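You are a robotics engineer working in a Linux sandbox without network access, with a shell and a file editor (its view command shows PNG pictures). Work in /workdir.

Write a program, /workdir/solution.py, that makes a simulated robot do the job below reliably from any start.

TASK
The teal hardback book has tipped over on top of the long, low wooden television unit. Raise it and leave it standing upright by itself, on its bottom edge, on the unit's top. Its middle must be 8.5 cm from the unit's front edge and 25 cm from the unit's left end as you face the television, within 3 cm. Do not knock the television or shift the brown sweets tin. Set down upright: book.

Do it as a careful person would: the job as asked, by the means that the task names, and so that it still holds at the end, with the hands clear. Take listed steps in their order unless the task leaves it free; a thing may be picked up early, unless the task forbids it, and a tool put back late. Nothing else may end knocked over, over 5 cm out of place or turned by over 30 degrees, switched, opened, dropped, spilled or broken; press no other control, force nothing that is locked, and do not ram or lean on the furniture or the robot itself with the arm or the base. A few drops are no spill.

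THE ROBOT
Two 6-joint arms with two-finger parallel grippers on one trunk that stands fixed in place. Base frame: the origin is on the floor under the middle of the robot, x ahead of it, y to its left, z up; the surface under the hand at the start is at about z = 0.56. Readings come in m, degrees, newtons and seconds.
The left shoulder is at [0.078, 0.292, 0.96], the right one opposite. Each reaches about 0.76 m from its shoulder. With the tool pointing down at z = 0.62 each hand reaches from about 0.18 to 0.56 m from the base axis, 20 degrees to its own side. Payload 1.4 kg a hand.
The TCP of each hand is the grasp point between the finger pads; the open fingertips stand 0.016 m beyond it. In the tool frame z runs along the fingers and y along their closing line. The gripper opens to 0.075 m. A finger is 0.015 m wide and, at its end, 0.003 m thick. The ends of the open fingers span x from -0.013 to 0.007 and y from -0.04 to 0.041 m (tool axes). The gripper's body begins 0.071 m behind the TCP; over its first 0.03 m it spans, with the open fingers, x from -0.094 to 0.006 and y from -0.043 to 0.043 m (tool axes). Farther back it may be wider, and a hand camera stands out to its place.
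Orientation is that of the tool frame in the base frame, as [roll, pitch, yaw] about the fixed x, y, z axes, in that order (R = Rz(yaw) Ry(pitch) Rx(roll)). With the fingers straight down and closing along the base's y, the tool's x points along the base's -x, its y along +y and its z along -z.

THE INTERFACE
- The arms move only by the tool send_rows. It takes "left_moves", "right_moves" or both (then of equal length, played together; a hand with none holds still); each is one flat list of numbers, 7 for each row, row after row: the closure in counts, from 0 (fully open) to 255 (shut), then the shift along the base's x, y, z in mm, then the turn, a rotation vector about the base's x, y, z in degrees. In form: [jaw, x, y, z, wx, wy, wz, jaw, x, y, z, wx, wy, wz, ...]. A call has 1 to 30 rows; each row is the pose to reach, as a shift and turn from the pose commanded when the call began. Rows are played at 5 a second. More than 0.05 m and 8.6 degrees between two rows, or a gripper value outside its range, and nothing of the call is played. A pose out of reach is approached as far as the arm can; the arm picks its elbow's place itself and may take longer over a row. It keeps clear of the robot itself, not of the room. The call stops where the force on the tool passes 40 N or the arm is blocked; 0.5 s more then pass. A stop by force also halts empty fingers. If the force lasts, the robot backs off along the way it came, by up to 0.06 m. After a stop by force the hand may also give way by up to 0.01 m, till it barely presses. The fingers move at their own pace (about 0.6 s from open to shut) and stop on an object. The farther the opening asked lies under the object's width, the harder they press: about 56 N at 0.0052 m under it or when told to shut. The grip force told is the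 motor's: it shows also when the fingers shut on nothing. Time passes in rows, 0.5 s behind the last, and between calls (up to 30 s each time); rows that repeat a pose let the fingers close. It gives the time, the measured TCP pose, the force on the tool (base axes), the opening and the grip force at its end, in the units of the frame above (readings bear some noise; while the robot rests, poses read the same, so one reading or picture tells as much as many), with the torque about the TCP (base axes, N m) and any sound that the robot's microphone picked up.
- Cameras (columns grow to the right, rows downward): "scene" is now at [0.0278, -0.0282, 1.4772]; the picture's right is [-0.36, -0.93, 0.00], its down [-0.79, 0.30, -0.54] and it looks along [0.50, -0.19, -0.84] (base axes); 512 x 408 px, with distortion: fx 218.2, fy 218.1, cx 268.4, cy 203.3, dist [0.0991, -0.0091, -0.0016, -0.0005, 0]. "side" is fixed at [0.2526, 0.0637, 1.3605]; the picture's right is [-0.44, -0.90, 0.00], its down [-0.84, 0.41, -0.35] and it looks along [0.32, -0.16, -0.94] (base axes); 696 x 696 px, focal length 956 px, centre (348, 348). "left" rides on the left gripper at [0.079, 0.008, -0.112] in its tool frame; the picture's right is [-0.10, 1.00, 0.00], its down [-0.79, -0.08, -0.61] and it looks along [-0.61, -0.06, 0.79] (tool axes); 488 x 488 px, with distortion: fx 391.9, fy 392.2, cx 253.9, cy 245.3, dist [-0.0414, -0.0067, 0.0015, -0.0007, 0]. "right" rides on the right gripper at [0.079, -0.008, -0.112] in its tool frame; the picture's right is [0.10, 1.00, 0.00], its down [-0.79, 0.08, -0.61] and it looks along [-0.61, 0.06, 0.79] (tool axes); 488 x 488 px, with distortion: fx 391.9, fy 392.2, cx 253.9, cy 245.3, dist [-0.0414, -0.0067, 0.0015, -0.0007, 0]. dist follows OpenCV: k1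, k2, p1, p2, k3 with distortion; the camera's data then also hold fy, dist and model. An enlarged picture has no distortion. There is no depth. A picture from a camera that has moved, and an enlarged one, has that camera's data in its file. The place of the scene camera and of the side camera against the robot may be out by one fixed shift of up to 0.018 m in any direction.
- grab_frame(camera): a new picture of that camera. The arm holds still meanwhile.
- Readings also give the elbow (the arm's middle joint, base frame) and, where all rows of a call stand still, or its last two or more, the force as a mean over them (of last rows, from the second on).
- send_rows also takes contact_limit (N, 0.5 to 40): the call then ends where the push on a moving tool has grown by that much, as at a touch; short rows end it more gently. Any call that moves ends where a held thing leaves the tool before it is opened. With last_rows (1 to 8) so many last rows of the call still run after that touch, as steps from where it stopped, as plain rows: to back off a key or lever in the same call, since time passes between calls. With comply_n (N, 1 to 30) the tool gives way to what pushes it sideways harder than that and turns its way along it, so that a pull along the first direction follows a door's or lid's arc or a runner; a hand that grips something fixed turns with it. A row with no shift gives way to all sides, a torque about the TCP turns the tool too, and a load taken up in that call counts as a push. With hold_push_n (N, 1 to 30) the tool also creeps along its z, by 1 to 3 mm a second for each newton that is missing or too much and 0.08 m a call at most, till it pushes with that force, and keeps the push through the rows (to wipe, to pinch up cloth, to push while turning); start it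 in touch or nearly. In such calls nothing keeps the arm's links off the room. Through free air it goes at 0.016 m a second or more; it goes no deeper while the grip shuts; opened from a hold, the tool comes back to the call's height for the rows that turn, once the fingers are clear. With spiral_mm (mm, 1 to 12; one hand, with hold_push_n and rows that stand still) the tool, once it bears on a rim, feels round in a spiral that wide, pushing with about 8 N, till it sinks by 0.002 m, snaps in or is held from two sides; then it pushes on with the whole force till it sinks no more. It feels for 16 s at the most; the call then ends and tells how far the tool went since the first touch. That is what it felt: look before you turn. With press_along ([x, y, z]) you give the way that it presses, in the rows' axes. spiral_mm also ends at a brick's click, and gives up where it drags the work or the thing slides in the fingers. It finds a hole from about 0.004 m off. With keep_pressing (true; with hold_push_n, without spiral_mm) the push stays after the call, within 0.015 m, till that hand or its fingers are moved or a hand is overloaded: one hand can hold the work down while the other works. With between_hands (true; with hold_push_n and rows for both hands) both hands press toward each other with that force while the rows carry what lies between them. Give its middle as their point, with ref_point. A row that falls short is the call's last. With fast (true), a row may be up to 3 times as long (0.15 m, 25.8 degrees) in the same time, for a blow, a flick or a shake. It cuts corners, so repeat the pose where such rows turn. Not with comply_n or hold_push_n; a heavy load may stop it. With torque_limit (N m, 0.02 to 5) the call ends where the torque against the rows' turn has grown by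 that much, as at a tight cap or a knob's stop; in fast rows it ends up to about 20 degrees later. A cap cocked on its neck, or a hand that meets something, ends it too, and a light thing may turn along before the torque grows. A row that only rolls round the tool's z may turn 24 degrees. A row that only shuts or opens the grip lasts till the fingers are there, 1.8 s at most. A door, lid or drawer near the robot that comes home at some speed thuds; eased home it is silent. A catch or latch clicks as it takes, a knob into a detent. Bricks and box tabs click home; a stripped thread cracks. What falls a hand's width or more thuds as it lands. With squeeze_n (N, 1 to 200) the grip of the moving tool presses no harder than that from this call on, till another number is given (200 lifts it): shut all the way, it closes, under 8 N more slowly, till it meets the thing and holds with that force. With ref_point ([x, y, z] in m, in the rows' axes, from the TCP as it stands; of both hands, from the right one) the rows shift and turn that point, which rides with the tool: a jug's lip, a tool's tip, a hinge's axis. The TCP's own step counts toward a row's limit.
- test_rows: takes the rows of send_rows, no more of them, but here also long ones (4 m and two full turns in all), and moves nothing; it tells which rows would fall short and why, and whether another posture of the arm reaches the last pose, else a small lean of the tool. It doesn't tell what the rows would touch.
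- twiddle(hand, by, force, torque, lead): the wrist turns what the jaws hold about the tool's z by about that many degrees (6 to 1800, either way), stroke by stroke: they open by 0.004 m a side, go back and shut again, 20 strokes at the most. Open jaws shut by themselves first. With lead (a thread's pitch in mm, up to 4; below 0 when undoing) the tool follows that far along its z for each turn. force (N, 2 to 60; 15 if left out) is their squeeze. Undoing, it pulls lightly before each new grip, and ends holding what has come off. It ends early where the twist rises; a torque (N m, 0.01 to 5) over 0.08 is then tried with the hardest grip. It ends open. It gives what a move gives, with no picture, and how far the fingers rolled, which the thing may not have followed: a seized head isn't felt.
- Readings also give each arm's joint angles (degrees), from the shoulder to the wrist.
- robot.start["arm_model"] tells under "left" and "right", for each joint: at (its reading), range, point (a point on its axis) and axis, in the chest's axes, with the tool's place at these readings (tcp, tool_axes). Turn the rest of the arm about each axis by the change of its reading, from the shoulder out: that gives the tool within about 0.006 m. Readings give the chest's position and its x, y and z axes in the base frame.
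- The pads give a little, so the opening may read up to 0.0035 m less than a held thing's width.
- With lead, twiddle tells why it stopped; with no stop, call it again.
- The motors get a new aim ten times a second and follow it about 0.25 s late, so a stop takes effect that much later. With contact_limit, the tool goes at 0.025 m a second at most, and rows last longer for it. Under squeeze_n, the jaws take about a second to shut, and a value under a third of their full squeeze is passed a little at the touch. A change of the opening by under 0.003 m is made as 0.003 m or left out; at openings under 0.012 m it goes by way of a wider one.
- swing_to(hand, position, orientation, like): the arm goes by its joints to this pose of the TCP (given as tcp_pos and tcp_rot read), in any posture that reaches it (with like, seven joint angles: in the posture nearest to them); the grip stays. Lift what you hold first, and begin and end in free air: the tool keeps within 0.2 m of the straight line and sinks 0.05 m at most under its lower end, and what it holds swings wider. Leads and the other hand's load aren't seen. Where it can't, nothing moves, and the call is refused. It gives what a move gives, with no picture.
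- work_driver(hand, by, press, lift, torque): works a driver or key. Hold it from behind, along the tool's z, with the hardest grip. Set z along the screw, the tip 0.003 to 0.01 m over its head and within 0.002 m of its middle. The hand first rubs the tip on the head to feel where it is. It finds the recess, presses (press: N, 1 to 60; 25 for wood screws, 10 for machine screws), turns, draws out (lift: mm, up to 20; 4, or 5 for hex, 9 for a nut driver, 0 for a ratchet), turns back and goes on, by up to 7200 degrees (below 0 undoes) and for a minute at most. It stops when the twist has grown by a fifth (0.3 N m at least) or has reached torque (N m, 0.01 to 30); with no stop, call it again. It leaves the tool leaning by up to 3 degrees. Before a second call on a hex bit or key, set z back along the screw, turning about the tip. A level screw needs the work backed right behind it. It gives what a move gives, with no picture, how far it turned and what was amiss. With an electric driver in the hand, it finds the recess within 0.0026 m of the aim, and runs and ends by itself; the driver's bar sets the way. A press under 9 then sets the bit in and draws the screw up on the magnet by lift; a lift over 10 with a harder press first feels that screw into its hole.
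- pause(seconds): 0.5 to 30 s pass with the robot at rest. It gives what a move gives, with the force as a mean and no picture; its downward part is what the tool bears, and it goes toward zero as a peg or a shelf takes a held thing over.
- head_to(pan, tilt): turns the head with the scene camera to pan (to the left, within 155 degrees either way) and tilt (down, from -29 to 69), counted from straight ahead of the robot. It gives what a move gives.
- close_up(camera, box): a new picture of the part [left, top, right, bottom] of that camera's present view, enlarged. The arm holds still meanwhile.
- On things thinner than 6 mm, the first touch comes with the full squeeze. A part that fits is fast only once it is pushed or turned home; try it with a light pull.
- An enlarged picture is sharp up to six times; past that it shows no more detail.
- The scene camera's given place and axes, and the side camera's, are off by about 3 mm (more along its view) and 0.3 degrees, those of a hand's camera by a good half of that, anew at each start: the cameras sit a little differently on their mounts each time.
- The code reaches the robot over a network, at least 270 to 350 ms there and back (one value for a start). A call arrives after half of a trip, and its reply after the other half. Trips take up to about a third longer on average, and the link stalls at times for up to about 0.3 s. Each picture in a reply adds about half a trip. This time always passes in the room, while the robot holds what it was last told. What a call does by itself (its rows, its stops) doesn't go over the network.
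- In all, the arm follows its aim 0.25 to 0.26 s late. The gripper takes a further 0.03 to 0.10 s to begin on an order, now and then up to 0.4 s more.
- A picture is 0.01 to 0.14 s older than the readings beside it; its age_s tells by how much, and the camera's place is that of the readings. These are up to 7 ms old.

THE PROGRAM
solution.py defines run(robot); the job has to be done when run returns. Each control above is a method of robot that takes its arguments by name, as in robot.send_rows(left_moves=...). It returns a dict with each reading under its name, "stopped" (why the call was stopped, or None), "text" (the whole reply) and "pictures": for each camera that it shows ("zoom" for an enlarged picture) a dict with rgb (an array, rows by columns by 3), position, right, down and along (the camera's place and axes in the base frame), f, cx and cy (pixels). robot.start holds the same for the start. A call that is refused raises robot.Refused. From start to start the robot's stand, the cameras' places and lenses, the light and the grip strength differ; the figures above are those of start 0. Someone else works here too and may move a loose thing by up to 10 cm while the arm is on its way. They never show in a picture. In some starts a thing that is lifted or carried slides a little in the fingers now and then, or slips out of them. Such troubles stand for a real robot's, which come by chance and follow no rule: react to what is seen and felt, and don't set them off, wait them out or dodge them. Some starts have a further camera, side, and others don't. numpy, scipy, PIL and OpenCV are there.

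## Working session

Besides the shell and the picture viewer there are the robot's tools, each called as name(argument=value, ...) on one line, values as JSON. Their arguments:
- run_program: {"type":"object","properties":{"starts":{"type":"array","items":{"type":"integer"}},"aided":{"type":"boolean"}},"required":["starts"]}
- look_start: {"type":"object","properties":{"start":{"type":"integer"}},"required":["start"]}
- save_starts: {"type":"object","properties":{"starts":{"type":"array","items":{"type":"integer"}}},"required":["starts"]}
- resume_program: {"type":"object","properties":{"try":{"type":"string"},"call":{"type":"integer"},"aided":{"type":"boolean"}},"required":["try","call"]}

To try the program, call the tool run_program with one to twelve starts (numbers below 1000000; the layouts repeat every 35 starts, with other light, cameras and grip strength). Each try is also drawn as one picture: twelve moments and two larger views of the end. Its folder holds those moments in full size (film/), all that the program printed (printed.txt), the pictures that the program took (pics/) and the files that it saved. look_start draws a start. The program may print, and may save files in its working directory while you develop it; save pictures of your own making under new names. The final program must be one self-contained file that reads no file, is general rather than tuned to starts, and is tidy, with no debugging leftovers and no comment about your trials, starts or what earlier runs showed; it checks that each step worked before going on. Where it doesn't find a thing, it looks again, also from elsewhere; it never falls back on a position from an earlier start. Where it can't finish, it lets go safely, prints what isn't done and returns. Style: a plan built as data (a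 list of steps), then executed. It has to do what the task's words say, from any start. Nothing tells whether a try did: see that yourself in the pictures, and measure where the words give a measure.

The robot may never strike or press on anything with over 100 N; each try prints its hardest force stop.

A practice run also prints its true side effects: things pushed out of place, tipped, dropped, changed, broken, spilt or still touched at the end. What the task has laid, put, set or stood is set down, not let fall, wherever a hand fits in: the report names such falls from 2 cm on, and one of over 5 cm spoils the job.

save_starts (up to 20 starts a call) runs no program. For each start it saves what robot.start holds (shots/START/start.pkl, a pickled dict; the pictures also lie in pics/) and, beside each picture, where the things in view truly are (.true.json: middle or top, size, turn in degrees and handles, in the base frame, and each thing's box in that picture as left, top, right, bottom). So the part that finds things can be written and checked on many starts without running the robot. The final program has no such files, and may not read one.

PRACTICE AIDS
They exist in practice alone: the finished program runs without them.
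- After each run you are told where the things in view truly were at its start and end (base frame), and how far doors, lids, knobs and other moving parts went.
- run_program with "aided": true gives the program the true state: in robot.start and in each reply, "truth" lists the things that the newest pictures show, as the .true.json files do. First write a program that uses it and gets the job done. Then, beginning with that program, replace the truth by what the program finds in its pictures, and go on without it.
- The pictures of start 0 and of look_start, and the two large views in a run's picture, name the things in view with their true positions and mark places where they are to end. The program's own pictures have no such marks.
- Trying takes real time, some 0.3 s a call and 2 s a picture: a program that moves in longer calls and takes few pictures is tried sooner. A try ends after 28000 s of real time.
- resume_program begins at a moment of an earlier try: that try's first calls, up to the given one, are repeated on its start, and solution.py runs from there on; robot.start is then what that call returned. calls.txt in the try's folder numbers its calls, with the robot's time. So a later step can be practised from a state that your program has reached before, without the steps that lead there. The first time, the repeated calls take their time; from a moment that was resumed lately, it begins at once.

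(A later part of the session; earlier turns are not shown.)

```bash
cd /workdir && cat runs/022*/trace.txt | cut -c1-250; cat runs/020_start16/trace.txt | cut -c1-230 | sed -n 4,50p
```

```text
* find the book and the furniture (call 4)
   #10 measure c[164.5 112.2  40.4] up[-18.2   0.1 -71.8] yaw-0 low0.0 sup[0.98, 1.0] TRUE [0.645, 0.06, 0.6] yaw48.0 tilt90 z[0.56, 0.641]
   room [662.2 246.5 553. ] depth 0.423 tv [392.9 195.6] tin [ 34.  108.5 142.  191.5]
* bring the hand to the book (call 10)
     #12 l q[ -0.8  71.2 107.8 -49.9  42.5  34.7] e[ 0.3 -0.2  0.3 -0.2  0.6  0. ] mm[-0.1 -1.1  0. ] deg0.4 w75.0 F[0. 0. 0.] R[0 0 2]
   #13 check_unmoved c[164.5 112.2  40.4] up[-18.2   0.1 -71.8] yaw-0 low0.0 sup[0.0, 0.57] TRUE [0.674, -0.019, 0.595] yaw45.0 tilt90 z[0.56, 0.629] tin [0.734, 0.092, 0.577]
   grasp left at[-50.   97.5   0. ] slant20 way1 skew[-20.   0.   5.] shift0 yaw40 lean4 cost34.3
PRINT Could not bring the hand to the book: the book is no longer where it was.
     #14 l q[ -0.6  71.1 107.8 -49.8  42.5  34.7] e[ 0.2 -0.1 -0.   0.1 -0.  -0. ] mm[-0.2 -1.5  0.5] deg0.2 w75.0 F[0. 0. 0.] R[-1  0  1]
     #15 l q[ -6.8  64.1 117.2 -46.6  37.9  27.9] e[ 0.2  0.2 -0.1  0.5  0.2 -0.2] mm[-1.5 -1.  -2.3] deg0.5 w75.0 F[0. 0. 0.] R[ 2 -1 -4]
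     #17 l q[ 24.1 -15.2  64.5  -9.2  90.2  23.5] e[ 0.1 -0.2 -0.5  0.8  0.2 -0.5] mm[-2.5  1.6  1.2] deg0.5 w75.0 F[0. 0. 0.] R[2 1 1]
     #18 l q[ 24.1 -15.2  64.5  -9.2  90.1  23.5] e[ 0.1 -0.2 -0.5  0.8  0.1 -0.5] mm[-2.7  1.4  1.2] deg0.4 w75.0 F[0. 0. 0.] R[1 2 0]
* find the book and the furniture (call 18)
   #23 measure c[204.5 184.7  37.8] up[-14.3   0.6 -75.6] yaw-3 low1.3 sup[0.98, 1.0] TRUE [0.674, -0.019, 0.595] yaw45.0 tilt90 z[0.56, 0.629]
   room [662.2 246.5 553. ] depth 0.423 tv [392.9 195.6] tin [ 34.  108.5 142.  191.5]
* bring the hand to the book (call 23)
     #25 l q[ 19.1  72.1 111.7 -64.2  76.7  55.3] e[ 0.2  0.2  0.  -0.1 -0.3  0. ] mm[-2. -2. -1.] deg0.5 w75.0 F[0. 0. 0.] R[1 0 3]
   #26 check_unmoved c[204.5 184.7  37.8] up[-14.3   0.6 -75.6] yaw-3 low1.3 sup[0.97, 1.0] TRUE [0.674, -0.019, 0.595] yaw45.0 tilt90 z[0.56, 0.629] tin [0.734, 0.092, 0.577]
   #27 sight shift[10.4  2.4 21.9] twist[ 3.7  4.4 -0.1] sup[0.89, 1.0]
     #28 l q[ 12.9  85.4  93.6 -64.5  70.8  54.4] e[ 0.2 -0.5  0.3  0.3  0.4 -0.1] mm[ 0.8 -1.2  2.2] deg0.3 w75.0 F[0. 0. 0.] R[-2  1  3]
   #29 sight shift[ 5.4  5.1 22.5] twist[2.4 4.5 0.9] sup[0.63, 0.9]
     #30 l q[ 13.2  85.4  92.1 -62.7  70.8  53.2] e[-0.2 -0.1  0.  -0.2  0.   0. ] mm[1.7 1.2 1.8] deg0.4 w75.0 F[0. 0. 0.] R[-2  0  2]
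     #31 l q[ 13.3  85.6  92.  -62.4  70.6  53.1] e[-0.1  0.1 -0.1  0.1 -0.2 -0.1] mm[-0.2  0.2 -0.5] deg0.1 w75.0 F[0. 0. 0.] R[-1  1  3]
   grasp left at[-10.   97.5   0. ] slant0 way1 skew[-30.   0.  10.] shift-4 yaw20 lean16 cost61.0
* put the fingers round the book (call 31)
   #32 check_unmoved c[204.5 184.7  37.8] up[-14.3   0.6 -75.6] yaw-3 low1.3 sup[0.95, 1.0] TRUE [0.674, -0.019, 0.595] yaw45.0 tilt90 z[0.56, 0.629] tin [0.734, 0.092, 0.577]
   !! call 33 send_rows stopped in row 7 (left hand): the force on the tool passed its limit at 40 N (the readings are from after the stop); the commanded pose is now the measured one | time: 100.8 left_tcp_pos: [0.5786, 0.0871, 0
     #33 l q[ 13.3  86.   88.3 -58.5  70.8  53.9] e[0. 0. 0. 0. 0. 0.] mm[0. 0. 0.] deg0.0 w75.0 F[0. 0. 0.] R[ 2  0 -1]
PRINT Could not put the fingers round the book: the left arm was stopped in row 7 (left hand): the force on the tool passed its limit at 40 N (the readings are from after the stop); the commanded pose is now the measured one.
     #34 l q[ 13.3  86.   88.3 -58.5  70.9  53.9] e[0.  0.  0.  0.  0.1 0. ] mm[ 0.2  0.2 -0.1] deg0.1 w75.0 F[0. 0. 0.] R[ 3  0 -2]
     #35 l q[ 10.9  78.9 105.7 -67.3  68.9  53. ] e[0.3 0.3 0.2 0.5 0.4 0.4] mm[-4.4 -0.7 -5.3] deg1.2 w75.0 F[0. 0. 0.] R[ 2 -2 -4]
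     #37 l q[ 24.7 -15.5  64.5  -8.8  90.9  23.6] e[ 0.7 -0.5 -0.5  1.2  0.9 -0.4] mm[-5.   1.6  1.4] deg0.5 w75.0 F[0. 0. 0.] R[2 1 3]
     #38 l q[ 24.7 -15.7  64.5  -8.8  90.9  23.6] e[ 0.7 -0.7 -0.5  1.2  0.9 -0.4] mm[-6.9  2.5  2.3] deg0.5 w75.0 F[0. 0. 0.] R[2 0 0]
* find the book and the furniture (call 38)
   #43 measure c[204.3 185.   37.4] up[-14.4   0.6 -75.6] yaw-3 low0.8 sup[0.97, 1.0] TRUE [0.674, -0.019, 0.595] yaw45.0 tilt90 z[0.56, 0.629]
   room [667.6 251.5 575.5] depth 0.423 tv [392.9 195.6] tin [ 34.  108.5 142.  191.5]
* bring the hand to the book (call 43)
     #45 l q[ 12.2  70.3 109.2 -61.6  66.6  62.7] e[ 0.2 -0.3  0.2  0.8  0.1  0.2] mm[-1.9 -1.  -1. ] deg0.8 w75.0 F[0. 0. 0.] R[ 2 -2 -1]
   #46 check_unmoved c[204.3 185.   37.4] up[-14.4   0.6 -75.6] yaw-3 low0.8 sup[0.93, 1.0] TRUE [0.674, -0.019, 0.595] yaw45.0 tilt90 z[0.56, 0.629] tin [0.734, 0.092, 0.577]
   #47 sight shift[ 1.1  4.2 23. ] twist[ 2.2  4.7 -0.7] sup[0.98, 1.0]
     #48 l q[  8.   87.7  90.1 -65.1  63.   62.2] e[ 0.2 -0.6  0.6  0.6  0.3 -0.1] mm[-0.6 -1.   1.2] deg0.5 w75.0 F[0. 0. 0.] R[-2  1  4]
   #49 sight shift[ 0.2  6.8 21.5] twist[ 1.7  4.3 -0.1] sup[0.71, 0.9]
     #50 l q[  8.2  88.6  86.8 -62.1  62.9  62. ] e[-0.2 -0.2  0.2  0.4  0.1  0.2] mm[ 0.   1.6 -0.1] deg0.6 w75.0 F[0. 0. 0.] R[-3  1  4]
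   grasp left at[-40.   97.5   0. ] slant0 way1 skew[-25.   0.   0.] shift-4 yaw30 lean16 cost45.9
* put the fingers round the book (call 50)
   #51 check_unmoved c[204.3 185.   37.4] up[-14.4   0.6 -75.6] yaw-3 low0.8 sup[0.94, 1.0] TRUE [0.674, -0.019, 0.595] yaw45.0 tilt90 z[0.56, 0.629] tin [0.734, 0.092, 0.577]
     #52 l q[ 12.1  93.   71.2 -51.5  66.9  63.4] e[-0.2 -0.5  0.7  0.4  0.4 -0. ] mm[0.5 3.  0.2] deg0.8 w75.0 F[0. 0. 0.] R[-6  1  6]
```

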